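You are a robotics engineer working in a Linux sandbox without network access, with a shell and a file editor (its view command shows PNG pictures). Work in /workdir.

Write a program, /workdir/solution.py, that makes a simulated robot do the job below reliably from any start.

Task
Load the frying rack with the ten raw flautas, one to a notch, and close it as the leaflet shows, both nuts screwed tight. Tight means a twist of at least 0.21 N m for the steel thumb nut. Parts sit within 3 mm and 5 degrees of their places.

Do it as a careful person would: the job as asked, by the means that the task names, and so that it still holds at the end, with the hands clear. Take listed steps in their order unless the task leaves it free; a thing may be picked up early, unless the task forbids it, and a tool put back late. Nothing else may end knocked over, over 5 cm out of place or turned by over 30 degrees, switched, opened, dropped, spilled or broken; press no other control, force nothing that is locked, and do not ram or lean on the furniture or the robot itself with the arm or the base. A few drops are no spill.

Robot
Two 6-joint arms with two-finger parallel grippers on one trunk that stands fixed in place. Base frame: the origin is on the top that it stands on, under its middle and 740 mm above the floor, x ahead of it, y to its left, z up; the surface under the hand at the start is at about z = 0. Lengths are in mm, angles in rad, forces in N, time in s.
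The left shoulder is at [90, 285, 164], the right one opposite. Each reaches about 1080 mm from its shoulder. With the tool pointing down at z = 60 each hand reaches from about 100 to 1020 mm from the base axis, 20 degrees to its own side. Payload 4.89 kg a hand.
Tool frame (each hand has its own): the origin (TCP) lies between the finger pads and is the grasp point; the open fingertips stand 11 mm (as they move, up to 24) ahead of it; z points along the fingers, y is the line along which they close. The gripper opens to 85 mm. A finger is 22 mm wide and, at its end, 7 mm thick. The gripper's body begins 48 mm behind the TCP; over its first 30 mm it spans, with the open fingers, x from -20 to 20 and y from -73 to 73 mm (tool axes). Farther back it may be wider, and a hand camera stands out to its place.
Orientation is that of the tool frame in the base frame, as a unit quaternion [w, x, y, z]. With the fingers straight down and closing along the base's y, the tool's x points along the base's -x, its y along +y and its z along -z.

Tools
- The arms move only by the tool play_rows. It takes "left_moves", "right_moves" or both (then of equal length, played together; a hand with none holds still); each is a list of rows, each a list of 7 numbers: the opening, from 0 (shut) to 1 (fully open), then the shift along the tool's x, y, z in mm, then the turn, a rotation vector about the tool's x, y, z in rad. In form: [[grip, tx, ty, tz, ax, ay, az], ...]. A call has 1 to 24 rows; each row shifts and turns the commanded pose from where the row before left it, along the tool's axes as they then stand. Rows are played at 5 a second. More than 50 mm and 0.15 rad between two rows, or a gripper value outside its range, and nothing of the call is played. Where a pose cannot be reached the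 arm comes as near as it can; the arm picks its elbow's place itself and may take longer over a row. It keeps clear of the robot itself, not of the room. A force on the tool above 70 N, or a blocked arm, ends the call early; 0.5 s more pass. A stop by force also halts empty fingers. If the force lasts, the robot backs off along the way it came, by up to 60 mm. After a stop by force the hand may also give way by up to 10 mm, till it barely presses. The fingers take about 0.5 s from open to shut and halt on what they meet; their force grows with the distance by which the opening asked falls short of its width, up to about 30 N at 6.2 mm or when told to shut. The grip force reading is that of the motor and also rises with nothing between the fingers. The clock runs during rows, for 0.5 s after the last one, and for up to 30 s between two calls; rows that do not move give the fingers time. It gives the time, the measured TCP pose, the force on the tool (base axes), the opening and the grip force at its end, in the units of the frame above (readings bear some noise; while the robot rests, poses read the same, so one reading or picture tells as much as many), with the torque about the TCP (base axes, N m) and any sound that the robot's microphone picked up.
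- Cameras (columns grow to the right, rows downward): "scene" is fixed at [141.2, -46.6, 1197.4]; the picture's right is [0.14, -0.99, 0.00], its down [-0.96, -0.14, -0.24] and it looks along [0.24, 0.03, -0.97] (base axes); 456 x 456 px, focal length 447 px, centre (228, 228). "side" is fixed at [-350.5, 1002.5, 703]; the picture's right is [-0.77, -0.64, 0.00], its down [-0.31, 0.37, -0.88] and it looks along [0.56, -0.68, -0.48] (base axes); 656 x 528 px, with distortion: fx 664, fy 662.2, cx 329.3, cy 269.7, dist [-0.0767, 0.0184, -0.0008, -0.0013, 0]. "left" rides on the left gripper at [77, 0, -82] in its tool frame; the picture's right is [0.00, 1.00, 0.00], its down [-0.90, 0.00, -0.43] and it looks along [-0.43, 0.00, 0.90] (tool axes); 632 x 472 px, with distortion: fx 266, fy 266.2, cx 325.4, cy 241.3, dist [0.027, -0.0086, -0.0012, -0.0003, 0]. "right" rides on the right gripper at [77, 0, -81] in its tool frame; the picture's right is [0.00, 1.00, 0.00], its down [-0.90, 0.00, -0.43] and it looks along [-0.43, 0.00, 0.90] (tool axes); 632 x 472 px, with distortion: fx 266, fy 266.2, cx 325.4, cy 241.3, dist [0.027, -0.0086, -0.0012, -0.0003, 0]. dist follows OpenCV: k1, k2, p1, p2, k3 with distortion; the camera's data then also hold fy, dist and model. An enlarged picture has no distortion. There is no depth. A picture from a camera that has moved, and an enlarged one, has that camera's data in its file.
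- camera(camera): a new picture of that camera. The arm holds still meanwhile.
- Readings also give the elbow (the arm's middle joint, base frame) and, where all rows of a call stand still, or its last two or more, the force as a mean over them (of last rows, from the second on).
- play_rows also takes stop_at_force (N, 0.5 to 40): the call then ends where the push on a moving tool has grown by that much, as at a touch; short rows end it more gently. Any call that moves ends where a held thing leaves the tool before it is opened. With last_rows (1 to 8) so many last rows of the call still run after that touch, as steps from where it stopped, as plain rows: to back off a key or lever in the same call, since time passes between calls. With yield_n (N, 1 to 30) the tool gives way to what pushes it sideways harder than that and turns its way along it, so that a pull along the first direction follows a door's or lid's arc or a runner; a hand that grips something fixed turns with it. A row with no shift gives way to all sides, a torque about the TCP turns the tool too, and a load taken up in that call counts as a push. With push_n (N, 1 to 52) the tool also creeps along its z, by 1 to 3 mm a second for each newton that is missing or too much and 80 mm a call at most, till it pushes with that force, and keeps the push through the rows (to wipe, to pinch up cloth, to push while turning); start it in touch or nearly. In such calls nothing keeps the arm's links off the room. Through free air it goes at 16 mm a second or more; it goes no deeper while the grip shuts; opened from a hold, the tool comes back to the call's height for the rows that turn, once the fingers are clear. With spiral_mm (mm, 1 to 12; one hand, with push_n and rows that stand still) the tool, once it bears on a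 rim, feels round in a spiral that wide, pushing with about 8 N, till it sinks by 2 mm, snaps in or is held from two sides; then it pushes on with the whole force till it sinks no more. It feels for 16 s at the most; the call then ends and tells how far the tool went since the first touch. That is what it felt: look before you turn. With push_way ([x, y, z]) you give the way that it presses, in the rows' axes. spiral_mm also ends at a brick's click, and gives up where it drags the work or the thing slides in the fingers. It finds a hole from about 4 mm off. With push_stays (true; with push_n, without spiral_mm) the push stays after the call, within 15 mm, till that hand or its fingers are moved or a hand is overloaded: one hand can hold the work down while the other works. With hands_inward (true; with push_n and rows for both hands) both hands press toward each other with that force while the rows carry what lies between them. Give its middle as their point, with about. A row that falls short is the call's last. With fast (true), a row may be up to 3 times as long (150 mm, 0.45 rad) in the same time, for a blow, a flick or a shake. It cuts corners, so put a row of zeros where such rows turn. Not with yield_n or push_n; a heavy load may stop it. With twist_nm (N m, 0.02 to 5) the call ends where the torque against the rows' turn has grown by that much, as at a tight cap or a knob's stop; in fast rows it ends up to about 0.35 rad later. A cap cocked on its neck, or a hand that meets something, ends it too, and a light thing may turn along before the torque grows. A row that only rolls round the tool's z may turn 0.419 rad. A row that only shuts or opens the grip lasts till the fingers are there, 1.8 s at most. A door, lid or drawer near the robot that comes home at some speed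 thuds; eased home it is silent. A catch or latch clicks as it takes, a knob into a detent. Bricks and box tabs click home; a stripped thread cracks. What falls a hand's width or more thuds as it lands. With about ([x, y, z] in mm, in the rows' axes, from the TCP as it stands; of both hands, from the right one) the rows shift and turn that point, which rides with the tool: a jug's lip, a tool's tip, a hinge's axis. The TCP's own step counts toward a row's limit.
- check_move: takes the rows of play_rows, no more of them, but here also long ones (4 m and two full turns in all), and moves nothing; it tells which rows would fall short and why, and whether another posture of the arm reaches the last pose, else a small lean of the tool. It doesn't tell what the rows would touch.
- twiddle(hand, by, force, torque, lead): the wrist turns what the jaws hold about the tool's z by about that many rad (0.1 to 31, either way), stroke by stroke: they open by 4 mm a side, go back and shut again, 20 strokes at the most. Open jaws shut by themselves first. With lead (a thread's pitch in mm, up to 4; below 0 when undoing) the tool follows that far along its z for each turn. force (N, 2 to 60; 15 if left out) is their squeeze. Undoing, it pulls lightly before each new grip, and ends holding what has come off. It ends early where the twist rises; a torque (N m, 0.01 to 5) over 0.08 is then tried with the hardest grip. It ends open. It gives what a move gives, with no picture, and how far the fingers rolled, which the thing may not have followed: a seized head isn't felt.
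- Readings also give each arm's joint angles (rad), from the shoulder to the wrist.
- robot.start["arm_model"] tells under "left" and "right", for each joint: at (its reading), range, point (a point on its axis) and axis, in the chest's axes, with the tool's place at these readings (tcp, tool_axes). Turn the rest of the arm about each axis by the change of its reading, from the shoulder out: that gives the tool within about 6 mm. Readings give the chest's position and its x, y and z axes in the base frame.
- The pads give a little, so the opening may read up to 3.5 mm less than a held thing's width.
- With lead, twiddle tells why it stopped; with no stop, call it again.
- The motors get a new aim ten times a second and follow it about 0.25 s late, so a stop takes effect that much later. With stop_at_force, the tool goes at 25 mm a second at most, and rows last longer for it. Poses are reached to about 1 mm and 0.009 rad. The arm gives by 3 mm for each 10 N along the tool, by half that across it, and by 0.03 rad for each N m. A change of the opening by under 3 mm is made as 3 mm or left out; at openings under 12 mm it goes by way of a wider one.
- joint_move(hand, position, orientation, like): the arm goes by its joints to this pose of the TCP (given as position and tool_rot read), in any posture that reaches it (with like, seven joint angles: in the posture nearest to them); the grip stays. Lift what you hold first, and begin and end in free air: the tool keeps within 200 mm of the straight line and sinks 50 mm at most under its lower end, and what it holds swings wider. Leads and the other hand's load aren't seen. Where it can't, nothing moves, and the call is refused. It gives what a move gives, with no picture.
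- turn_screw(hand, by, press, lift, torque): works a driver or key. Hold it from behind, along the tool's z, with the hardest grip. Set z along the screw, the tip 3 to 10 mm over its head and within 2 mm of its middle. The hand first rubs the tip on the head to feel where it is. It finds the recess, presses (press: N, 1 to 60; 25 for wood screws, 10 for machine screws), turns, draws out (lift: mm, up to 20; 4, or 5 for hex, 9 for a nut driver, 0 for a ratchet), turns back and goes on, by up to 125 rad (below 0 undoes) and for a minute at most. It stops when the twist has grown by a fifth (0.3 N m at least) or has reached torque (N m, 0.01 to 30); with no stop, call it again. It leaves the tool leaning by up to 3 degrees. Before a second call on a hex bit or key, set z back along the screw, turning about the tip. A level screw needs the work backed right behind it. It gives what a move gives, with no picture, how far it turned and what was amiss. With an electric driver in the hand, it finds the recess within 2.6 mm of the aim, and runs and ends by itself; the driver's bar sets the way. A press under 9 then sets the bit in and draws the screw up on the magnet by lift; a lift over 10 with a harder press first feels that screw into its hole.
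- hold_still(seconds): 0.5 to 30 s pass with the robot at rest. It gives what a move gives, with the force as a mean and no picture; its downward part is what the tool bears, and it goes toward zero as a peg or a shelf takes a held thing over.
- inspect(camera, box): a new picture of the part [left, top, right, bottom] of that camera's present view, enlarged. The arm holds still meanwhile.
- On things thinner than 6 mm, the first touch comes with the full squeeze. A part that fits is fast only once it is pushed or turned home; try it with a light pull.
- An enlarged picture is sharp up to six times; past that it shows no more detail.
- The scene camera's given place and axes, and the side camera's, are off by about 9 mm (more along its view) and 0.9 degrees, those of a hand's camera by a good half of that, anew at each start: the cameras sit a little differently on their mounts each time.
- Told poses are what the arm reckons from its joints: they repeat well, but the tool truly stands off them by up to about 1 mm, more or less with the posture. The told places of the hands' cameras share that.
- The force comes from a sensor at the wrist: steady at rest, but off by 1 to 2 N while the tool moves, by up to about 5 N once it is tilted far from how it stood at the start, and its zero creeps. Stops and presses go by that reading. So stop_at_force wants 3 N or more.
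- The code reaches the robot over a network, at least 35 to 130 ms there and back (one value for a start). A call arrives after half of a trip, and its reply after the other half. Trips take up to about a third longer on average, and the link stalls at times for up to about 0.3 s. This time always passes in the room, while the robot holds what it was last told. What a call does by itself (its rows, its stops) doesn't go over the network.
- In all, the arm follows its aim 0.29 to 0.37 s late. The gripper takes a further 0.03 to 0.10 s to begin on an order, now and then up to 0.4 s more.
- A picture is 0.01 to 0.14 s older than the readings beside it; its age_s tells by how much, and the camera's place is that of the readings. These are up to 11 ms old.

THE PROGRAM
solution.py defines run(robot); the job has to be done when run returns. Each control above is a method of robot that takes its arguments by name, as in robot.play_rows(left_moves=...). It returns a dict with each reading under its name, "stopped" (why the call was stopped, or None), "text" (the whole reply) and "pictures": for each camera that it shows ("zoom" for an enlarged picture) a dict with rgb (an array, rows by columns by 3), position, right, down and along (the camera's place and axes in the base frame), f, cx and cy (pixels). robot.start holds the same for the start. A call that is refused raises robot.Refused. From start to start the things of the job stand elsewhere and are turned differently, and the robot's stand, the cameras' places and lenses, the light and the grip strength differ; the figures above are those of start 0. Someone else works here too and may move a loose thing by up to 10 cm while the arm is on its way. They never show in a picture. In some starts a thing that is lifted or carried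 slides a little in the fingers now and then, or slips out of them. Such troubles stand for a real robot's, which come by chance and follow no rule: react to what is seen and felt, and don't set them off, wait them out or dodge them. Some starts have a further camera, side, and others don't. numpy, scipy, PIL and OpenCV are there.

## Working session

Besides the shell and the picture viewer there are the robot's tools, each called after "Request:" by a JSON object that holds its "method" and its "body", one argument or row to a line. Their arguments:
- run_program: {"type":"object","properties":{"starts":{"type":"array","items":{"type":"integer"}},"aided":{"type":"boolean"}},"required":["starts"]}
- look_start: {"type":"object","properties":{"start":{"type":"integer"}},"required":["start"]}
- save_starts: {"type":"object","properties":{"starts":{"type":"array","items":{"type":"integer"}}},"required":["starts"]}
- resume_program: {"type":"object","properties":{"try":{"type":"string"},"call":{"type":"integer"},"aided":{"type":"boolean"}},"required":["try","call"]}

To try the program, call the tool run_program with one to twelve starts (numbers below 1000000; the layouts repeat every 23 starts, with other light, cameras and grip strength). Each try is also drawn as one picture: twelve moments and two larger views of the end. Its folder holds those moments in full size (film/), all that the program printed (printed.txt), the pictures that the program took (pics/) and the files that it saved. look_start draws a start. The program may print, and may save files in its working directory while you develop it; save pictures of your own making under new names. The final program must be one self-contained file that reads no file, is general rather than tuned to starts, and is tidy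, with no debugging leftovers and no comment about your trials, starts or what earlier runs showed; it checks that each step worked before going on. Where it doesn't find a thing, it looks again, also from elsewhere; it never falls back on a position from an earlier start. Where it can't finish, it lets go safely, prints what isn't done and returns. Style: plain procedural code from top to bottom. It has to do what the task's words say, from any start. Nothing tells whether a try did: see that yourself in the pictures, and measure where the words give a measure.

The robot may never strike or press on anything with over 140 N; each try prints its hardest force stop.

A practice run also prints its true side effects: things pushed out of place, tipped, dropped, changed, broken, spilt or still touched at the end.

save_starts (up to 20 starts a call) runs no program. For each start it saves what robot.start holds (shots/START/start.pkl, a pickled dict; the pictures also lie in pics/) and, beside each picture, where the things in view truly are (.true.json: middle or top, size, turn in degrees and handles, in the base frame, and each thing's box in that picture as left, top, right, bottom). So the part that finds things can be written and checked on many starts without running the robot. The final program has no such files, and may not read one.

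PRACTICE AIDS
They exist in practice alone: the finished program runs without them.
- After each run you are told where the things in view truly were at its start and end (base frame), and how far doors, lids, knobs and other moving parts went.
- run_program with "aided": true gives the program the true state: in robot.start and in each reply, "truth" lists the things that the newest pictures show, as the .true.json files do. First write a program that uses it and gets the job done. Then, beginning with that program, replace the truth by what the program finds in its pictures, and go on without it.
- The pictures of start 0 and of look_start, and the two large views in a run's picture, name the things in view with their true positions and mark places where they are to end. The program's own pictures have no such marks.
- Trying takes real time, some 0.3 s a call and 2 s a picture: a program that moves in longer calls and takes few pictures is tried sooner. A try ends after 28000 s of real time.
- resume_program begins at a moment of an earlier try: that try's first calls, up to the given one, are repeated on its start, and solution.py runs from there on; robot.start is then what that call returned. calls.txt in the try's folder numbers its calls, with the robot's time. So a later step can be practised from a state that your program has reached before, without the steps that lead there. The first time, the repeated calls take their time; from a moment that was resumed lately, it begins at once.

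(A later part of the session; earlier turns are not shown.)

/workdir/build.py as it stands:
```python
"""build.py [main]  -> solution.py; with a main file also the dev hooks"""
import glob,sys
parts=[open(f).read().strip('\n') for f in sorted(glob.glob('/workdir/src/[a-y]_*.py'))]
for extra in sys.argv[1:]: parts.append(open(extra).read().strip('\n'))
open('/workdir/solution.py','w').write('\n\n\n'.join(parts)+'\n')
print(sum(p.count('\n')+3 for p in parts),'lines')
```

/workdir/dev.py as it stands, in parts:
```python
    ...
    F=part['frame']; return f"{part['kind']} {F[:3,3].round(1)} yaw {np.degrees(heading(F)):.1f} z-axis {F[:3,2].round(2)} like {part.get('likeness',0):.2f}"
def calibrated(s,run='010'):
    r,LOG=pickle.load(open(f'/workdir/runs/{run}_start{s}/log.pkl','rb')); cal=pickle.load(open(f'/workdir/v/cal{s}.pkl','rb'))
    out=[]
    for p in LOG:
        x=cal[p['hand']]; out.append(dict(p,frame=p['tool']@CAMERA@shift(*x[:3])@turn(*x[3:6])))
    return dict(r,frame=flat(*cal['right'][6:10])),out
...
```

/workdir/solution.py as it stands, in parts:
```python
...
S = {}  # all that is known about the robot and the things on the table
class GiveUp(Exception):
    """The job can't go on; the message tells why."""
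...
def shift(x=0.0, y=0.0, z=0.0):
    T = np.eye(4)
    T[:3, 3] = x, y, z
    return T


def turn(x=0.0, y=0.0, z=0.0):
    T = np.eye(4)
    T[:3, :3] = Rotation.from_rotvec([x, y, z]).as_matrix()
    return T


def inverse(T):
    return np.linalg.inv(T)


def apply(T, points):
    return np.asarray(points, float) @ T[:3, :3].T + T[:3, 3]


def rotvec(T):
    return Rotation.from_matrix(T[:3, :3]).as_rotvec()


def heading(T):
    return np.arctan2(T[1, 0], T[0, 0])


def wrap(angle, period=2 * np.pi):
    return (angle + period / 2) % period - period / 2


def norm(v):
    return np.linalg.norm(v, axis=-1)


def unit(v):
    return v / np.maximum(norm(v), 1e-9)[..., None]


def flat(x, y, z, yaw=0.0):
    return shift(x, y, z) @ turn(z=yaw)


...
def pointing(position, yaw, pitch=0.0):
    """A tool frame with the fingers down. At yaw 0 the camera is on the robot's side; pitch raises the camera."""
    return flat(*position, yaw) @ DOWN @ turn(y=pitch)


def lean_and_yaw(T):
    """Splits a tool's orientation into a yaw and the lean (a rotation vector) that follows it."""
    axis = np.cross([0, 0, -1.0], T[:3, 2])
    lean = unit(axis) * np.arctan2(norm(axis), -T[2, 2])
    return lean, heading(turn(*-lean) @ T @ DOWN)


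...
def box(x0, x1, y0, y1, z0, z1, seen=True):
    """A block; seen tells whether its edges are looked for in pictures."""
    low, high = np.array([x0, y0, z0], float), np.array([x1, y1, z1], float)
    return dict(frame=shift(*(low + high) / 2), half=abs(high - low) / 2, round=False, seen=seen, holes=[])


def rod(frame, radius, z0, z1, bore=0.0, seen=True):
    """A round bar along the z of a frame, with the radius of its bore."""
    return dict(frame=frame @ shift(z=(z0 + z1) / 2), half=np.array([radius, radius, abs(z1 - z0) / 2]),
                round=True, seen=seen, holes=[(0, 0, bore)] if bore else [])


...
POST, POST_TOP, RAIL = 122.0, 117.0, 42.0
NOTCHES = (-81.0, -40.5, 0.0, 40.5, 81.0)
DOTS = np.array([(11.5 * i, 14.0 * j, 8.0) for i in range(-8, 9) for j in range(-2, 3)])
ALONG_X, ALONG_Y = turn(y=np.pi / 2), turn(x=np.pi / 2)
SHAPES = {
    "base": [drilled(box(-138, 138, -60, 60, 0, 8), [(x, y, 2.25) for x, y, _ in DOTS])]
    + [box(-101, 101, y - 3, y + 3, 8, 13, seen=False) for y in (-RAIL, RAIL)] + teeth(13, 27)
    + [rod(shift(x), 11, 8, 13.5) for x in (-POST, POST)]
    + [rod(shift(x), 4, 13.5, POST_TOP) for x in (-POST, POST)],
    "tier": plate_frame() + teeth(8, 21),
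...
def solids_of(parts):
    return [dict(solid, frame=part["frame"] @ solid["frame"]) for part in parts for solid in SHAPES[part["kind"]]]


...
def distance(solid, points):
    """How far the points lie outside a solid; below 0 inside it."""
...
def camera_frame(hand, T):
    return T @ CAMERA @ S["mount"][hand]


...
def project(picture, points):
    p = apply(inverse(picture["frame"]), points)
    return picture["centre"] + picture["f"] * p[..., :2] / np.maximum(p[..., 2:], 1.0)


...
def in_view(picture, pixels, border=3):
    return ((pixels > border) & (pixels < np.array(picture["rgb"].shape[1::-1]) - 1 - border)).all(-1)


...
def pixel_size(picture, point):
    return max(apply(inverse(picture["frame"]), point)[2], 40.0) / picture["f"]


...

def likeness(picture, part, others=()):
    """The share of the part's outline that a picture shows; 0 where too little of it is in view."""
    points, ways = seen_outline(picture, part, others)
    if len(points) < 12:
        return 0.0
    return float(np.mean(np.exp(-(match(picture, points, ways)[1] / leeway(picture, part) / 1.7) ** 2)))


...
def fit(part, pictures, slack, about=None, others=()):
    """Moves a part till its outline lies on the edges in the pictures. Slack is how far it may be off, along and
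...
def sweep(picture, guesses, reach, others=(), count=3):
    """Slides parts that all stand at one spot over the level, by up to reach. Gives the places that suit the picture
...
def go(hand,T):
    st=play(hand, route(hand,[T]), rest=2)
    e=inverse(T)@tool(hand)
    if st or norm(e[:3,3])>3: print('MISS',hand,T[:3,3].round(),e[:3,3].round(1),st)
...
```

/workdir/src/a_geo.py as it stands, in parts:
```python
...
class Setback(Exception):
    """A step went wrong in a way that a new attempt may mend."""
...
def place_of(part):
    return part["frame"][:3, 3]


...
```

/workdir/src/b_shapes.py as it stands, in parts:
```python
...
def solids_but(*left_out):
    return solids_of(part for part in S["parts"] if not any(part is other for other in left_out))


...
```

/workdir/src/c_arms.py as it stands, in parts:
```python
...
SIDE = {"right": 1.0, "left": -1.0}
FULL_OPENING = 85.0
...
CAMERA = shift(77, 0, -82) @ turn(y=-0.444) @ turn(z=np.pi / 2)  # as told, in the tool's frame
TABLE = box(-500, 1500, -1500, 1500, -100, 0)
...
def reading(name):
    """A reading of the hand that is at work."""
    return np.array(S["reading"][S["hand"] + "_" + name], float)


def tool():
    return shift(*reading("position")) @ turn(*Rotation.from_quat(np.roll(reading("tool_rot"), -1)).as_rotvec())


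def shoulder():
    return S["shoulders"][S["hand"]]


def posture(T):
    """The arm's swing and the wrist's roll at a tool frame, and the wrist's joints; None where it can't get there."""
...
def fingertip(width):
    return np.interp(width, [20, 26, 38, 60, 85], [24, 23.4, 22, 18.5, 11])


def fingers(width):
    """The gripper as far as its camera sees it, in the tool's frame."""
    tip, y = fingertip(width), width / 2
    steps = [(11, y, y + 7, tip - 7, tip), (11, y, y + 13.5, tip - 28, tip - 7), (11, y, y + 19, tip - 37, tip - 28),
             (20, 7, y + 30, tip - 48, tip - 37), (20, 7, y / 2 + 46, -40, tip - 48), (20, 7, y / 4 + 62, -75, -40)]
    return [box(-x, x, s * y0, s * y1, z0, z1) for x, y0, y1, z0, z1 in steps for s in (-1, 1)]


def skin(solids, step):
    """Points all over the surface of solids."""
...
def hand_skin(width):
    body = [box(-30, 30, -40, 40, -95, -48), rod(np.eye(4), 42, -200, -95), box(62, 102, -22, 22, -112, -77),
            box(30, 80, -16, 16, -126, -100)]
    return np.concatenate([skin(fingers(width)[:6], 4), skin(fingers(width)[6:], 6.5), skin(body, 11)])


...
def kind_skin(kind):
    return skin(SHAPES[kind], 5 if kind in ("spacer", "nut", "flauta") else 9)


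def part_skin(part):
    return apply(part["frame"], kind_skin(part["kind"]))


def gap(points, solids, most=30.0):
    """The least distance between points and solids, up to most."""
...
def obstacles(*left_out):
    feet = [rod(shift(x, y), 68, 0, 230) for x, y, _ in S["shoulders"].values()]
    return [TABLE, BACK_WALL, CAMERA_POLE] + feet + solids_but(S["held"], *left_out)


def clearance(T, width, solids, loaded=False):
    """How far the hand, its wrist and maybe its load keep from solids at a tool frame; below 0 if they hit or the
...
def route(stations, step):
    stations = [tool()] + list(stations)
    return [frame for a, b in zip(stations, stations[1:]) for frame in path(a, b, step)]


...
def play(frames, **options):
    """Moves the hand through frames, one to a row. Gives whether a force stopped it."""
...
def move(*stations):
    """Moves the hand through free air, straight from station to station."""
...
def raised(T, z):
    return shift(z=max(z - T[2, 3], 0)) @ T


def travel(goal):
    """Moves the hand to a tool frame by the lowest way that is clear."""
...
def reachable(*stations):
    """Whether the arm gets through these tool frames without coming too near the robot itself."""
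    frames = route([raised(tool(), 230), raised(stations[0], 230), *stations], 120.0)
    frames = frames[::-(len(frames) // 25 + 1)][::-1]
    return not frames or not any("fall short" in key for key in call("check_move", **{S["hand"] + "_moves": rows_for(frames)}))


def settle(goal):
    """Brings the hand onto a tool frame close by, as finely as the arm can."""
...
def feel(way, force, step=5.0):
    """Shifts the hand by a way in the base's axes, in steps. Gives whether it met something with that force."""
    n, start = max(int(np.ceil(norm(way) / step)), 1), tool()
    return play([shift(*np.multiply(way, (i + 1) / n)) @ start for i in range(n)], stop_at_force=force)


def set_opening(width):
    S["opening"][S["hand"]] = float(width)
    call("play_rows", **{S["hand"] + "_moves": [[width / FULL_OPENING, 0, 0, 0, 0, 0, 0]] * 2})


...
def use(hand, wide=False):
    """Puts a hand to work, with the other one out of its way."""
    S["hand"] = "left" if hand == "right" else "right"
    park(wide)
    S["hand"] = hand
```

```bash
cd /workdir && python3 - <<'E'
p='src/c_arms.py'; s=open(p).read()
s=s.replace('''    body = [box(-30, 30, -40, 40, -95, -48), rod(np.eye(4), 42, -200, -95), box(62, 102, -22, 22, -112, -77),
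            box(30, 80, -16, 16, -126, -100)]
    return np.concatenate([skin(fingers(width)[:6], 4), skin(fingers(width)[6:], 6.5), skin(body, 11)])
''','''    palm = [box(-30, 30, -40, 40, -95, -48)]
    body = [rod(np.eye(4), 42, -200, -95), box(62, 102, -22, 22, -112, -77), box(30, 80, -16, 16, -126, -100)]
    return np.concatenate([skin(fingers(width)[:6], 4), skin(fingers(width)[6:] + palm, 6), skin(body, 11)])
''')
open(p,'w').write(s)
E
cat > src/e_find.py <<'E'
# ---------------------------------------------------------------- finding things
COUNT = {"base": 1, "tray": 1, "grid": 1, "tier": 1, "handle": 1, "spacer": 4, "nut": 2, "flauta": 10}
LEAST_LIKENESS = {"base": 0.6, "tray": 0.5, "grid": 0.55, "tier": 0.55, "handle": 0.5, "spacer": 0.6, "nut": 0.58,
                  "flauta": 0.58}
LEVELS = {"grid": (20, 0, 9), "tier": (20, 0, 9), "handle": (8, 0), "flauta": (8, 0, 22)}  # that a part may rest on
SMALL, PLATES = ("spacer", "nut"), ("grid", "tier", "handle")
DRILL = [(340, 0, 0.25, 0), (270, 1.4, 0.25, 0.35), (330, 1.4, 0.55, -0.3), (270, 0, -0.1, 0), (330, -1.4, 0.55, 0.3),
         (270, -1.4, 0.1, -0.35), (260, 0, 0.5, 0), (300, 0.7, 0.3, 0), (300, -0.7, 0.3, 0)]


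def parts_of(*kinds):
    return [part for part in S["parts"] if part["kind"] in kinds]


def loose(*kinds):
    return [part for part in parts_of(*kinds) if "seat" not in part and part is not S["held"]]


def missing(kind):
    return COUNT[kind] - len(parts_of(kind))


def forget(part):
    S["parts"] = [other for other in S["parts"] if other is not part]
    S["last seen"][part["kind"]] = place_of(part)[:2]


def move_rack(frame):
    S["rack"]["frame"] = flat(*frame[:3, 3], heading(frame))
    for part in S["parts"]:
        if "seat" in part:
            part["frame"] = S["rack"]["frame"] @ part["seat"]


def viewing(target, away, yaw, pitch, aside=0.0):
    """The tool frame at which the camera has a point so far away, above the fingers in its picture."""
    T = pointing([0, 0, 0], yaw, pitch)
    camera = camera_frame(T)
    return shift(*target - away * camera[:3, :3] @ unit(np.array([aside, -0.2, 1.0])) - camera[:3, 3]) @ T


def go_if_clear(goal):
    if clearance(goal, S["opening"][S["hand"]], obstacles(), loaded=True) > 25 and reachable(goal):
        travel(goal)
        return True
    return False


def look_at(target, away, width, twist=0.0):
    """A picture of a point, from above or as nearly so as the arm allows; None if it allows none."""
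    if not S["held"] and target[1] * SIDE[S["hand"]] > 170:
        use("left" if target[1] > 0 else "right")
    outward = np.arctan2(*(target - shoulder())[1::-1])
    for yaw, pitch in itertools.product((0, 0.7, -0.7), (0.25, 0.45, 0.65, 0.05)):
        if go_if_clear(viewing(target, away, outward + twist + yaw, pitch + 0.3 * abs(twist))):
            return shoot(target, width)
    return None


def rests(kind):
    """The ways in which a part may rest on the level z = 0, as groups of frames."""
    def turned(frame, n, span=np.pi):
        return [turn(z=angle) @ frame for angle in np.arange(n) * span / n]

    if kind == "spacer":
        return [[shift(z=15)], turned(shift(z=10.5) @ ALONG_X, 15)]
    if kind == "nut":
        return [[shift(z=14)], turned(shift(z=13.5) @ ALONG_X, 24, 2 * np.pi), [shift(z=6) @ turn(x=np.pi)]]
    return [turned(shift(z=11.5), 60)] if kind == "flauta" else [turned(np.eye(4), 90)]


def fitted(part, pictures, slack, others):
    """A part fitted to pictures as one that rests on something."""
    tilt, yaw = (0, 0.1) if part["kind"] in SMALL else (0.02, 0.05) if part["kind"] == "flauta" else (0.01, 0.02)
    return fit(part, pictures, [slack, slack, slack, tilt, tilt, yaw], others=others)


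def refit(part, pictures, slack):
    """Corrects the place of a part by new pictures. Gives whether they show it."""
    found = fitted(part, pictures, slack, solids_but(part))
    if found["likeness"] < LEAST_LIKENESS[part["kind"]] - 0.08:
        return False
    part.update(found)
    return True


def candidates(picture, kind, spot, level):
    """The parts of a kind that a picture seems to show on a level, the likeliest first."""
    reach, count, keep = (62, 2, 16) if kind in SMALL else (72, 10, 40) if kind == "flauta" else (200, 6, 6)
    tiles = [spot + [x, y, level] for x, y in itertools.product(2 * reach * np.arange(-2, 3), repeat=2)]
    tiles = [tile for tile in tiles if in_view(picture, project(picture, tile), -40)] if reach < 100 else [tiles[12]]
    rough = [part for tile in tiles for group in rests(kind)
             for part in sweep(picture, [dict(kind=kind, frame=shift(*tile) @ T) for T in group], reach, count)]
    others = solids_of(part for part in S["parts"] if "seat" in part or part["kind"] in ("base", "handle"))
    found = []
    for part in sorted(rough, key=lambda part: -part["likeness"])[:keep]:
        if kind in SMALL and any(distance(SHAPES["tray"][0], apply(inverse(tray["frame"]), place_of(part) * [1, 1, 0])) < 3
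                                 for tray in parts_of("tray")):
            ray = picture["frame"][:3, 3] - place_of(part)
            part["frame"] = shift(*ray * 8 / ray[2]) @ part["frame"]
        found.append(fitted(part, [picture], 1.5 if kind in SMALL else 3, [] if kind == "base" else others))
    found = [part for part in found if in_view(picture, project(picture, place_of(part)), 20)]
    return sorted((part for part in found if part["likeness"] > LEAST_LIKENESS[kind]), key=lambda part: -part["likeness"])


def overlap(part, other):
    """Whether two parts would take the same room."""
    if part["kind"] in PLATES and other["kind"] in PLATES:
        return norm(place_of(part) - place_of(other)) < 40
    if "tray" in (part["kind"], other["kind"]):
        return part["kind"] == other["kind"]
    return gap(part_skin(part), solids_of([other])) < -3.5 or norm(place_of(part) - place_of(other)) < 12


def note(part):
    """Adds a part to the known ones, unless a likelier one takes its room or enough likelier ones are known."""
    rivals = [other for other in S["parts"] if overlap(part, other)]
    peers = loose(*SMALL) if part["kind"] in SMALL else loose(part["kind"])
    if all(any(other is peer for peer in peers) and other["likeness"] < part["likeness"] for other in rivals):
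        for other in rivals:
            forget(other)
        S["parts"].append(part)
        if missing(part["kind"]) < 0:
            forget(min(loose(part["kind"]), key=lambda other: other["likeness"]))


def spots(hint, spacing):
    """Points all over the table, the nearest to a hint first."""
    grid = [hint + spacing * np.array([0.87 * i, j + i % 2 / 2]) for i in range(-4, 5) for j in range(-7, 8)]
    grid = np.unique(np.clip([p for p in grid if 0 < p[0] < 600 and abs(p[1]) < 680], [90, -580], [480, 580]), axis=0)
    return [np.append(p, 0) for p in sorted(grid, key=lambda p: norm(p - hint))]


def search(kinds, enough):
    """Looks over the table for parts of these kinds, first where they were last seen, till enough() holds."""
    away, width, spacing = (400, 400, 230) if kinds[0] in SMALL else (450, 620, 260)
    hint = S["last seen"][next((kind for kind in kinds if missing(kind)), kinds[0])]
    for twist in (0.0, 0.8):
        for spot in spots(hint, spacing):
            if enough():
                return
            picture = look_at(spot, away, width, twist)
            for kind in kinds if picture else ():
                for part in loose(kind):
                    shows = in_view(picture, project(picture, part_skin(part))).all()
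                    if shows and fitted(part, [picture], 3, solids_but(part))["likeness"] < 0.35:
                        forget(part)
                for level in LEVELS.get(kind, (0,)):
                    if missing(kind) or kind in SMALL:
                        for part in candidates(picture, kind, spot, level):
                            note(part)


def find_rack():
    """Looks for the rack, first where it was last seen."""
    known = S["rack"]["frame"]
    for twist in (0.0, 0.8):
        for spot in spots(known[:2, 3], 260)[:7]:
            picture = look_at(spot, 460, 660, twist)
            found = []
            for kind, level in [("base", 0)] if picture else ():
                found += candidates(picture, kind, spot, level)
            if found:
                yaw = heading(known) + wrap(heading(found[0]["frame"]) - heading(known), np.pi)
                move_rack(flat(*place_of(found[0])[:2], 0, yaw))
                return
    raise GiveUp("the rack isn't to be found")


def follow_rack(picture, slack):
    """Corrects the place of the rack by a picture."""
    found = fit(S["rack"], [picture], [slack, slack, 0.7, 0, 0, slack / 150], others=solids_but(S["rack"]))
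    if found["likeness"] < 0.5:
        S["rack lost"] = True
        raise Setback("the rack isn't where it was")
    move_rack(found["frame"])


def calibrate():
    """Finds how the working hand's camera truly sits, from pictures of the rack from many sides."""
    anchors, sightings = DOTS[[0, 4, 40, 44, 80, 84]], []
    scale = np.array([8, 8, 8, 0.012, 0.012, 0.012])

    def misses(x):
        mount, points = shift(*x[:3]) @ turn(*x[3:6]), apply(flat(*x[6:]), anchors)
        return np.concatenate([0.3 * x[:6] / scale] + [
            (project(dict(picture, frame=picture["tool"] @ CAMERA @ mount), points) - pixels).ravel()
            * pixel_size(picture, points[0]) for picture, pixels in sightings])

    for away, yaw, pitch, aside in DRILL * 3:
        middle = place_of(S["rack"]) + [0, 0, 8]
        outward = np.arctan2(*(middle - shoulder())[1::-1])
        if not go_if_clear(viewing(middle, away, outward / 2 + yaw * SIDE[S["hand"]], pitch, aside * SIDE[S["hand"]])):
            continue
        picture = shoot(middle, 400)
        guesses = [dict(S["rack"], frame=S["rack"]["frame"] @ turn(z=angle)) for angle in (-0.025, 0, 0.025)]
        found = max((fitted(part, [picture], 3.5, []) for part in sweep(picture, guesses, 35, 6)),
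                    key=lambda part: part["likeness"])
        found = fit(found, [picture], [3, 3, 5, 0.015, 0.015, 0.02])
        if found["likeness"] < LEAST_LIKENESS["base"]:
            find_rack()
            continue
        sightings.append((picture, project(picture, apply(found["frame"], anchors))))
        while True:
            best = least_squares(misses, [0] * 6 + [*place_of(found), heading(found["frame"])],
                                 x_scale=[*scale, 8, 8, 8, 0.012])
            if best.fun.std() < 0.45 or len(sightings) == 1:
                break
            sightings.pop(0)
        S["mount"][S["hand"]] = shift(*best.x[:3]) @ turn(*best.x[3:6])
        move_rack(flat(*best.x[6:]))
        if len(sightings) >= 6:
            return
    raise GiveUp("the %s camera couldn't be calibrated" % S["hand"])
E
cat > src/f_job.py <<'E'
# ---------------------------------------------------------------- taking things
# For each kind: its width between the pads, and the opening asked to come near it, to hold it and to let it go.
WIDTHS = {"flauta": (23.2, 37, 21.7, 28), "spacer": (22, 38, 0, 30), "nut": (27, 42, 0, 36), "tier": (14, 30, 0, 24),
          "grid": (14, 30, 0, 24), "handle": (19.5, 40, 0, 34)}
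PICTURE_WIDTH = {"spacer": 150, "nut": 150, "flauta": 230}
PITCHES = (-0.73, 1.02)  # between which the hand keeps off the table


def holds(part):
    if part["kind"] == "flauta":
        return reading("grip_force") > 1.5 or reading("width") > 22.7
    return abs(reading("width") - WIDTHS[part["kind"]][0]) < 4.5


def grips(part):
    """Ways to take a part, each with its cost: where the fingertips go, and the hand's yaw and pitch."""
    kind, frame, middle = part["kind"], part["frame"], place_of(part)
    if kind in SMALL and abs(frame[2, 2]) > 0.7:
        upright = kind == "spacer" or frame[2, 2] > 0
        tip = middle + [0, 0, 3 if kind == "spacer" else -3 if upright else 0]
        for yaw, pitch in itertools.product(np.arange(24) * np.pi / 12, (0, 0.3, 0.5, 0.7, 0.9, 1, -0.3, -0.5, -0.66)):
            cost = 2 * abs(pitch) + bool(pitch) if upright else abs(pitch) + 3 * (-0.6 < pitch < 0.85)
            yield cost, raised_tip(tip, pitch, middle[2] - (6 if not upright else 14)), yaw, pitch
    elif kind in SMALL:
        for half_turn, pitch in itertools.product((0, np.pi), (0.9, -0.66, 1, 0, 0.3, 0.5, 0.7, -0.3, -0.5)):
            yaw = np.arctan2(frame[1, 2], frame[0, 2]) + half_turn
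            along = pointing(middle, yaw, pitch)[:3, 2]
            rights_it = not -0.6 < pitch < 0.85 and (kind == "spacer" or along @ frame[:3, 2] < 0)
            yield (abs(pitch) + (2.5 if rights_it else 6),
                   raised_tip(middle + 5 * along, pitch, middle[2] - WIDTHS[kind][0] / 2), yaw, pitch)
    else:
        ways = {"flauta": [(0, 20, -4, 0.26), (1, 20, -3, 0.5), (2, 34, -4, 0.26), (4, 0, -5, 0), (4, -30, -5, 0)],
                "tier": [(0, 0, -3, 0)], "grid": [(0, 0, -3, 0)], "handle": [(0, 0, 62, 0)]}[kind]
        for (cost, x, z, pitch), half_turn in itertools.product(ways, (0, np.pi)):
            end = frame @ turn(z=half_turn)
            yield cost, apply(end, [x, 0, 0]) + [0, 0, z], heading(end), pitch


def raised_tip(tip, pitch, floor):
    """A place for the fingertips, raised so that their lower corner keeps off a floor."""
    return np.append(tip[:2], max(tip[2], floor + 2.5 + 11 * abs(np.sin(pitch))))


def effort(T):
    """How awkward a tool frame is for the working arm."""
    arm = posture(T)
    return 99.0 if arm is None else 0.12 * arm[1] ** 2 + norm(T[:2, 3] - shoulder()[:2]) / 700


def best_first(options, room):
    """Goes through options that begin with their cost, the cheapest first. The function room gives an option's
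    clearance; a small one adds to its cost, and none rules it out."""
    waiting, options = [], sorted((option for option in options if option[0] < 50), key=lambda option: option[0])
    for option in options + [(np.inf,)]:
        waiting.sort(key=lambda entry: entry[0])
        while waiting and waiting[0][0] <= option[0]:
            yield waiting.pop(0)[1]
        free = room(option) if option[0] < np.inf else 0
        if free > 1:
            waiting.append((option[0] + 4 / min(free, 10) - 0.4, option))


def choose_grip(parts):
    """The part to take and the tool frame to take it with; puts the hand for it to work."""
    def room(option):
        _, part, grip = option
        width, solids = WIDTHS[part["kind"]][1], obstacles(part)
        free = clearance(grip, width, solids)
        return min([free] + [clearance(grip @ shift(z=-back), width, solids) for back in (25, 60, 130) if free > 1])

    hands = ["left", "right"] if np.mean([place_of(part)[1] for part in parts]) > 150 else ["right", "left"]
    if parts[0]["kind"] == "flauta":
        hands = ["left", "right"]
    for hand in hands:
        use(hand, wide=min(place_of(part)[1] * -SIDE[hand] for part in parts) < -200)
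        options = []
        for part in parts:
            for cost, tip, yaw, pitch in grips(part):
                grip = pointing(tip, yaw, pitch) @ shift(z=-fingertip(WIDTHS[part["kind"]][0]))
                options.append((cost + effort(grip) + 2 * part.get("failures", 0), part, grip))
        for _, part, grip in itertools.islice(best_first(options, room), 150):
            if reachable(grip @ shift(z=-130), grip @ shift(z=-60), grip):
                return part, grip
    raise GiveUp("no hand can get at a " + parts[0]["kind"])


def take(parts):
    """Takes the handiest of these parts."""
    part, grip = choose_grip(parts)
    kind, on_part, pictures = part["kind"], inverse(part["frame"]) @ grip, []
    part["failures"] = part.get("failures", 0) + 1
    travel(grip @ shift(z=-130))
    set_opening(WIDTHS[kind][1])
    for back, slack in ((130, 4.0), (45, 1.5)):
        if pictures and feel((grip @ shift(z=-back))[:3, 3] - tool()[:3, 3], 6):
            raise Setback("the hand met something above the " + kind)
        pictures.append(shoot(place_of(part), PICTURE_WIDTH.get(kind, 400)))
        if not refit(part, pictures, slack):
            forget(part)
            raise Setback("the %s isn't where it was" % kind)
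        grip = part["frame"] @ on_part
    settle(grip @ shift(z=-45))
    if feel(45 * grip[:3, 2], 5, step=3.5):
        raise Setback("the fingers met something beside the " + kind)
    set_opening(WIDTHS[kind][2])
    if not holds(part):
        set_opening(WIDTHS[kind][1])
        raise Setback("the fingers missed the " + kind)
    in_hand = inverse(on_part)
    in_hand[[0, 2], 3] = apply(inverse(tool()), place_of(part))[[0, 2]]
    part["in hand"] = in_hand @ turn(x=np.pi) if kind == "spacer" and in_hand[2, 2] > 0 else in_hand
    S["held"] = part
    move(shift(z=12) @ tool(), shift(z=12) @ tool() @ shift(z=-50))


def look_in_hand(picture):
    """Corrects how the held part lies between the fingers, by a picture."""
    part = S["held"]
    pads = tool() @ shift(z=fingertip(WIDTHS[part["kind"]][0]) - 6)
    roll = 0.02 if part["kind"] == "handle" else 0.002
    for slack in (1.0, 5.0):
        found = fit(part, [picture], [slack, 0.15, slack, roll, slack / 50, 0.002], about=pads)
        if found["likeness"] > LEAST_LIKENESS[part["kind"]] - 0.08:
            part.update(frame=found["frame"], **{"in hand": inverse(tool()) @ found["frame"]})
            return True
    return False


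def let_go():
    set_opening(WIDTHS[S["held"]["kind"]][3])
    S["held"] = None


# ---------------------------------------------------------------- putting things down

def set_down():
    """Puts the held part on a free spot of the table, as nearly upright as the hand allows, for a better grip."""
    part = S["held"]
    kind, in_hand = part["kind"], part["in hand"]
    look_in_hand(shoot(place_of(part), PICTURE_WIDTH.get(kind, 400)))
    in_hand = part["in hand"]
    upright = np.arctan2(-in_hand[0, 2], -in_hand[2, 2]) * -1
    pitch = next(upright + k * np.pi / 2 for k in (0, 1, -1, 2, -2) if PITCHES[0] < upright + k * np.pi / 2 < PITCHES[1])
    things = [solid for solid in obstacles() if solid is not TABLE]
    options = []
    for x, y in itertools.product(range(140, 470, 25), range(-320, 330, 25)):
        spot = np.array([x, y, 10.0])
        free = gap(spot[None], things, 110)
        for yaw in np.arange(8) * np.pi / 4 if free > 30 else ():
            T = pointing([0, 0, 0], yaw, pitch)
            body = apply(T @ in_hand, kind_skin(kind))
            T = shift(*np.array([x, y, -body[:, 2].min()]) - apply(T, in_hand[:3, 3]) * [1, 1, 0]) @ T
            awkward = effort(pointing(spot, 0)) + norm(spot - place_of(part)) / 300
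            options.append((effort(T) + awkward + 120 / free, T))

    def room(option):
        return min(clearance(option[1], WIDTHS[kind][3], [TABLE]) * 5, clearance(option[1], WIDTHS[kind][3], things, True) - 12)

    for _, goal in itertools.islice(best_first(options, room), 60):
        if reachable(shift(z=60) @ goal, goal, goal @ shift(z=-60)):
            travel(shift(z=60) @ goal)
            feel([0, 0, -54], 4) or feel([0, 0, -10], 3, step=1.0)
            let_go()
            T = part["frame"]
            if kind in SMALL:
                axis = T[:3, 2] * ([0, 0, 1] if abs(T[2, 2]) > 0.7 else [1, 1, 0])
                T[:3, :3] = Rotation.align_vectors([axis], [T[:3, 2]])[0].as_matrix() @ T[:3, :3]
            part["failures"] = -2
            move(tool() @ shift(z=-60))
            return
    raise GiveUp("there is no free spot for the " + kind)


def choose_seat(seat):
    """The turn of the held part on its seat that suits the arm best, and how far above the seat it is let go."""
    part = S["held"]
    kind, solids, turns = part["kind"], obstacles(), 24 if part["kind"] in SMALL else 2
    options = []
    for angle, drop in itertools.product(np.arange(turns) * 2 * np.pi / turns, range(0, 24, 2) if kind == "spacer" else [0]):
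        goal = shift(z=drop) @ S["rack"]["frame"] @ seat @ turn(z=angle) @ inverse(part["in hand"])
        if norm(lean_and_yaw(goal)[0]) < {"nut": 0.07}.get(kind, 1.1):
            options.append((effort(goal) + drop / 10, goal, seat @ turn(z=angle), drop))

    def room(option):
        free = clearance(option[1], WIDTHS[kind][3], solids) + (1 if kind == "flauta" else 0)
        return min([free] + [clearance(shift(z=z) @ option[1], WIDTHS[kind][3], solids) + 2 for z in (15, 40, 80) if free > 1])

    for _, goal, turned, drop in itertools.islice(best_first(options, room), 30):
        if reachable(shift(z=120) @ goal, goal):
            return turned, drop
    return None


def put_in(seat, drop):
    """Lowers the held part onto its seat in the rack and lets it go."""
    part = S["held"]
    kind = part["kind"]
    underside = apply(seat, kind_skin(kind))[:, 2].min()
    high, low = POST_TOP + 35 - underside, 22 if kind == "flauta" else POST_TOP + 6 - underside

    def above(rise):
        return shift(z=rise) @ S["rack"]["frame"] @ seat @ inverse(part["in hand"])

    travel(above(high))
    for rise, slack in ((high, 2.0), (low, 0.8)):
        if rise == low:
            settle(above(high))
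            if feel([0, 0, low - high], 4):
                raise Setback("the %s met something above the rack" % kind)
        picture = shoot(place_of(part) - [0, 0, 10], PICTURE_WIDTH.get(kind, 400) * 1.3)
        follow_rack(picture, slack)
        if not look_in_hand(picture):
            raise Setback("the %s doesn't show between the fingers" % kind)
    settle(above(low))
    if kind == "flauta":
        feel([0, 0, 0.7 - low], 3, step=2.0)
    elif kind == "nut":
        screw_on(seat)
    else:
        if feel([0, 0, -14], 4, step=1.5):
            raise Setback("the %s didn't go onto the post" % kind)
        if not feel([0, 0, 14 + max(drop, 4) - low], 8) and not drop:
            feel([0, 0, -7], 4, step=1.0)
        if place_of(part)[2] - apply(S["rack"]["frame"], seat[:3, 3])[2] > drop + 3:
            raise Setback("the %s didn't go all the way down" % kind)
    let_go()
    move(above(max(low + 30, 70)))
    part.update(seat=seat, frame=S["rack"]["frame"] @ seat)
    picture = shoot(place_of(part), PICTURE_WIDTH.get(kind, 400) * 1.3)
    follow_rack(picture, 1.0)
    found = fitted(part, [picture], 1.5, solids_but(part))
    off = apply(inverse(part["frame"]), place_of(found))
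    S["check"] = (found["likeness"], off)


def screw_on(seat):
    feel([0, 0, -14], 3, step=1.0)
    for _ in range(6):
        reply = call("twiddle", hand=S["hand"], by=31, force=15, torque=0.3, lead=1.25)
        if reply["stopped"]:
            break


# ---------------------------------------------------------------- the job

def leaflet():
    """What goes into the rack, in its order: the kind of each part and its seat in the rack's frame."""
    def flautas(z):
        return [("flauta", flat(x, 0, z, np.pi / 2)) for x in NOTCHES]

    def pair(kind, z):
        return [(kind, shift(x, 0, z)) for x in (-POST, POST)]

    return (flautas(24.5) + pair("spacer", 28.5) + [("tier", shift(z=43.5))] + flautas(63) + pair("spacer", 66.5)
            + [("grid", shift(z=81.5)), ("handle", shift(z=89.5))] + pair("nut", 108.5))


def group_of(kind):
    return SMALL if kind in SMALL else PLATES if kind in PLATES else (kind,)


def back_off():
    """Takes the hand up out of whatever it was doing."""
    if S["held"] and not holds(S["held"]):
        forget(S["held"])
        S["held"] = None
    play(route([raised(tool() @ shift(z=-30), 170)], 20.0))


def fill(kind, seat):
    """Gets a part of this kind onto a seat."""
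    for _ in range(14):
        try:
            if S.pop("rack lost", False):
                find_rack()
            if not S["held"]:
                search(group_of(kind), lambda: not missing(kind))
                if not loose(kind):
                    raise GiveUp("no %s is to be found" % kind)
                take(loose(kind))
            choice = choose_seat(seat)
            if choice:
                put_in(*choice)
                return
            set_down()
        except Setback as setback:
            print("Trying again:", setback)
            back_off()
    raise GiveUp("a %s wouldn't go into its place" % kind)


def set_up(robot):
    start = robot.start
    rack = dict(kind="base", frame=shift(340, 20))
    S.update(robot=robot, reading=start, hand="right", held=None, parts=[], rack=rack,
             opening={hand: FULL_OPENING for hand in SIDE}, mount={hand: np.eye(4) for hand in SIDE},
             shoulders={hand: np.add(start["arm_model"][hand]["point"][0], start["chest position"]) for hand in SIDE})
    S["last seen"] = {kind: np.array([380.0, -330] if kind not in SMALL else [190.0, -330]) for kind in COUNT}
    S["last seen"]["flauta"] = np.array([360.0, 290])


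def survey():
    use("right")
    find_rack()
    S["parts"].append(S["rack"])
    calibrate()
    search(("tray",) + PLATES, lambda: not any(map(missing, PLATES)))
    search(SMALL, lambda: not any(map(missing, SMALL)))
    use("left")
    calibrate()
    search(("flauta",), lambda: not missing("flauta"))


def run(robot):
    set_up(robot)
    try:
        survey()
        for kind, seat in leaflet():
            fill(kind, seat)
    except (GiveUp, Setback) as why:
        print("Not done:", why)
    use("left")
    use("right")
E
cat > hooks.py <<'E'
# ======== development hooks (not part of the final program)
import base64, pickle, time, traceback, zlib
np.set_printoptions(precision=2, suppress=True, linewidth=200)
DEV = dict(calls=0, pics=[], states={}, depth=0, log=open("log.txt", "w"), t0=time.time())
def say(*a):
    print("[%d t=%.0f w=%.0f]" % (DEV["calls"], S.get("reading", {}).get("t", 0), time.time() - DEV["t0"]), "  " * DEV["depth"], *a, file=DEV["log"], flush=True)
def brief(v):
    if isinstance(v, dict) and "kind" in v:
        F = v["frame"]
        return "%s%s yaw%.1f z%s L%.2f" % (v["kind"], F[:3, 3].round(1), np.degrees(heading(F)), F[:3, 2].round(3), v.get("likeness", 0))
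    if isinstance(v, dict) and "rgb" in v: return "pic%s" % v.get("n")
    if isinstance(v, np.ndarray) and v.shape == (4, 4):
        lean, yaw = lean_and_yaw(v)
        return "T%s yaw%.2f lean%s" % (v[:3, 3].round(1), yaw, lean[:2].round(3)) if v[2, 2] < 0 else "F%s" % v[:3, 3].round(1)
    if isinstance(v, (list, tuple)): return "[" + ", ".join(brief(x) for x in v[:3]) + ("..%d" % len(v) if len(v) > 3 else "") + "]"
    if callable(v): return "fn"
    if isinstance(v, (float, np.floating)): return "%.2f" % v
    return str(v)[:60]
def logged(name, after=None, enter=True):
    inner = globals()[name]
    def wrapper(*a, **k):
        if enter: say(name, *map(brief, a))
        DEV["depth"] += 1
        try:
            r = inner(*a, **k)
        except Exception as e:
            DEV["depth"] -= 1; say(name, "raised", type(e).__name__, e); raise
        DEV["depth"] -= 1
        if after: say(name, "->", after(r, *a))
        return r
    globals()[name] = wrapper
def snapshot():
    return pickle.loads(pickle.dumps({k: v for k, v in S.items() if k not in ("robot", "reading")}))
_call, _shoot, _fill, _run, _fit = call, shoot, fill, run, fit
def call(name, **k):
    DEV["calls"] += 1
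    r = _call(name, **k)
    if name in ("twiddle",) or "spiral_mm" in k or "push_n" in k: say(name, {a: b for a, b in k.items() if "moves" not in a}, r["text"][:700].replace("\n", " | "))
    elif r.get("stopped"): say("STOP", r["stopped"][:200], tool()[:3, 3], reading("force"))
    for key in r:
        if "fall short" in key and DEV.get("verbose"): say(r[key][-170:])
        if "sound" in key or "hear" in key: say("SOUND", key, r[key])
    return r
def shoot(*a):
    p = _shoot(*a); p["n"] = len(DEV["pics"])
    DEV["pics"].append(dict({k: p[k] for k in ("tool", "frame", "f", "centre", "hands", "n")}, png=cv2.imencode(".png", p["rgb"])[1], state=snapshot(), call=DEV["calls"], width=float(reading("width"))))
    return p
def fill(kind, seat, *a):
    DEV["states"][DEV["calls"]] = snapshot(); say("==== FILL", kind, seat[:3, 3])
    _fill(kind, seat, *a)
    if "check" in S: say("check", S.pop("check"))
state = lambda r, *a: "%s at %s F%s w%.1f g%.1f" % (r, tool()[:3, 3].round(1), reading("force"), reading("width"), reading("grip_force"))
logged("find_rack", lambda r: brief(S["rack"]))
logged("calibrate", lambda r: "%s %s %s" % (S["mount"][S["hand"]][:3, 3], 1000 * rotvec(S["mount"][S["hand"]]), brief(S["rack"])))
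logged("look_at", lambda r, *a: "%s %s" % (brief(r), a[0]), False)
logged("candidates", lambda r, p, k, s, l: "%s %s: %s" % (k, l, " ".join("%s%.2f" % (place_of(q).round(), q["likeness"]) for q in r[:12])), False)
logged("choose_grip", lambda r, *a: S["hand"] + " " + brief(r), False)
logged("refit", lambda r, part, pics, s: "%s %s %s" % (r, brief(pics), brief(part)), False)
logged("follow_rack", lambda r, p, s: "%s %s L%.2f" % (brief(p), brief(S["rack"]), likeness(p, S["rack"], solids_but(S["rack"]))), False)
logged("look_in_hand", lambda r, p: "%s %s %s rot%s L%.2f" % (r, brief(p), S["held"]["in hand"][:3, 3], (1000 * S["held"]["in hand"][:3, 2]).round(), likeness(p, S["held"])), False)
logged("choose_seat", lambda r, *a: brief(r), False)
logged("feel", lambda r, *a: "%s %s" % (np.round(a[0], 1), state(r)), False)
logged("set_opening", lambda r, *a: "%s %s" % (a[0], state(r)), False)
logged("settle", lambda r, g: "%s %s" % ((inverse(g) @ tool())[:3, 3], (1000 * rotvec(inverse(g) @ tool())).round()), False)
logged("travel", lambda r, g: brief(g), False)
for _n in ("set_down", "back_off", "forget", "put_in"): logged(_n)
def run(robot):
    try:
        main(robot) if "main" in globals() else _run(robot)
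    except Exception:
        say(traceback.format_exc()); print(traceback.format_exc()[-600:])
    for part in S["parts"]: say("END", brief(part), "seated" if "seat" in part else "")
    DEV["states"][DEV["calls"]] = snapshot()
    pickle.dump((DEV["pics"], DEV["states"]), open("log.pkl", "wb"))
def resume(robot, packed):
    S.update(pickle.loads(zlib.decompress(base64.b64decode(packed))), robot=robot, reading=robot.start)
E
cat > /tmp/m2.py <<'E'
def main(robot):
    set_up(robot)
    survey()
    for part in S["parts"]: say("FOUND", brief(part))
    for kind, seat in leaflet()[:8]:
        fill(kind, seat)
E
python3 build.py hooks.py /tmp/m2.py && python3 -c "import ast;ast.parse(open('/workdir/solution.py').read())"; python3 - <<'E'
import os; os.chdir('/tmp')
exec(open('/workdir/solution.py').read())
# sign check for the upright pitch
for p in (0.3,-0.5):
    H=inverse(pointing([0,0,0],0.4,p))@flat(1,2,3,1.0)
    print(p, np.arctan2(-H[0,2],-H[2,2])*-1)
E
```

```text
1347 lines
0.3 0.2999999999999999
-0.5 -0.5000000000000001
```

Request:
{"method": "run_program", "body": {
  "starts": [0]
}}

```text
start 0: the program ran to its end; ended at 384 s after 261 calls; force stops 0; side effects: rack spacer2 is still touched; picture: runs/011_start0/film.png
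truly, at the start (base frame, mm): rack base middle [321.0, -19.0, 59.0], turned 122.0 degrees; raw flauta middle [276.0, 389.0, 20.0], turned -89.0 degrees; raw flauta middle [277.0, 342.0, 20.0], turned -89.0 degrees; raw flauta middle [278.0, 295.0, 20.0], turned -89.0 degrees; raw flauta middle [279.0, 248.0, 20.0], turned -89.0 degrees; raw flauta middle [280.0, 201.0, 20.0], turned -89.0 degrees; dark spacer middle [184.0, -269.0, 15.0], turned -94.0 degrees; dark spacer middle [190.0, -226.0, 15.0], turned -153.0 degrees; raw flauta middle [426.0, 392.0, 20.0], turned -89.0 degrees; raw flauta middle [427.0, 345.0, 20.0], turned -89.0 degrees; raw flauta middle [428.0, 298.0, 20.0], turned -89.0 degrees; raw flauta middle [429.0, 251.0, 20.0], turned -89.0 degrees; raw flauta middle [430.0, 204.0, 20.0], turned -89.0 degrees; dark spacer middle [238.0, -311.0, 23.0], turned -90.0 degrees; dark spacer middle [186.0, -356.0, 10.0], turned -92.0 degrees; notched tier middle [315.0, -345.0, 31.0], turned -90.0 degrees
truly, at the end (base frame, mm): rack base middle [321.0, -19.0, 59.0], turned 122.0 degrees; raw flauta middle [279.0, 50.0, 26.0], turned -58.0 degrees; raw flauta middle [342.0, -54.0, 26.0], turned -58.0 degrees; raw flauta middle [278.0, 295.0, 20.0], turned -89.0 degrees; raw flauta middle [279.0, 248.0, 20.0], turned -89.0 degrees; raw flauta middle [301.0, 15.0, 26.0], turned -58.0 degrees; dark spacer middle [184.0, -269.0, 15.0], turned -94.0 degrees; dark spacer middle [190.0, -226.0, 15.0], turned -153.0 degrees; raw flauta middle [364.0, -88.0, 26.0], turned -58.0 degrees; raw flauta middle [427.0, 345.0, 20.0], turned -89.0 degrees; raw flauta middle [428.0, 298.0, 20.0], turned -89.0 degrees; raw flauta middle [429.0, 251.0, 20.0], turned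 -89.0 degrees; raw flauta middle [320.0, -20.0, 26.0], turned -58.0 degrees; dark spacer middle [270.0, 262.0, 332.0], turned 64.0 degrees; dark spacer middle [186.0, -356.0, 10.0], turned -92.0 degrees; notched tier middle [315.0, -345.0, 31.0], turned -90.0 degrees
Trying again: the rack isn't where it was
raceback (most recent call last):
  File "solution.py", line 1330, in run
    main(robot) if "main" in globals() else _run(robot)
    ~~~~^^^^^^^
  File "solution.py", line 1345, in main
    fill(kind, seat)
    ~~~~^^^^^^^^^^^^
  File "solution.py", line 1311, in fill
    _fill(kind, seat, *a)
    ~~~~~^^^^^^^^^^^^^^^^
  File "solution.py", line 1211, in fill
    find_rack()
    ~~~~~~~~~^^
  File "solution.py", line 1286, in wrapper
    r = inner(*a, **k)
  File "solution.py", line 887, in find_rack
    raise GiveUp("the rack isn't to be found")
<run_path>.GiveUp: the rack isn't to be found
```

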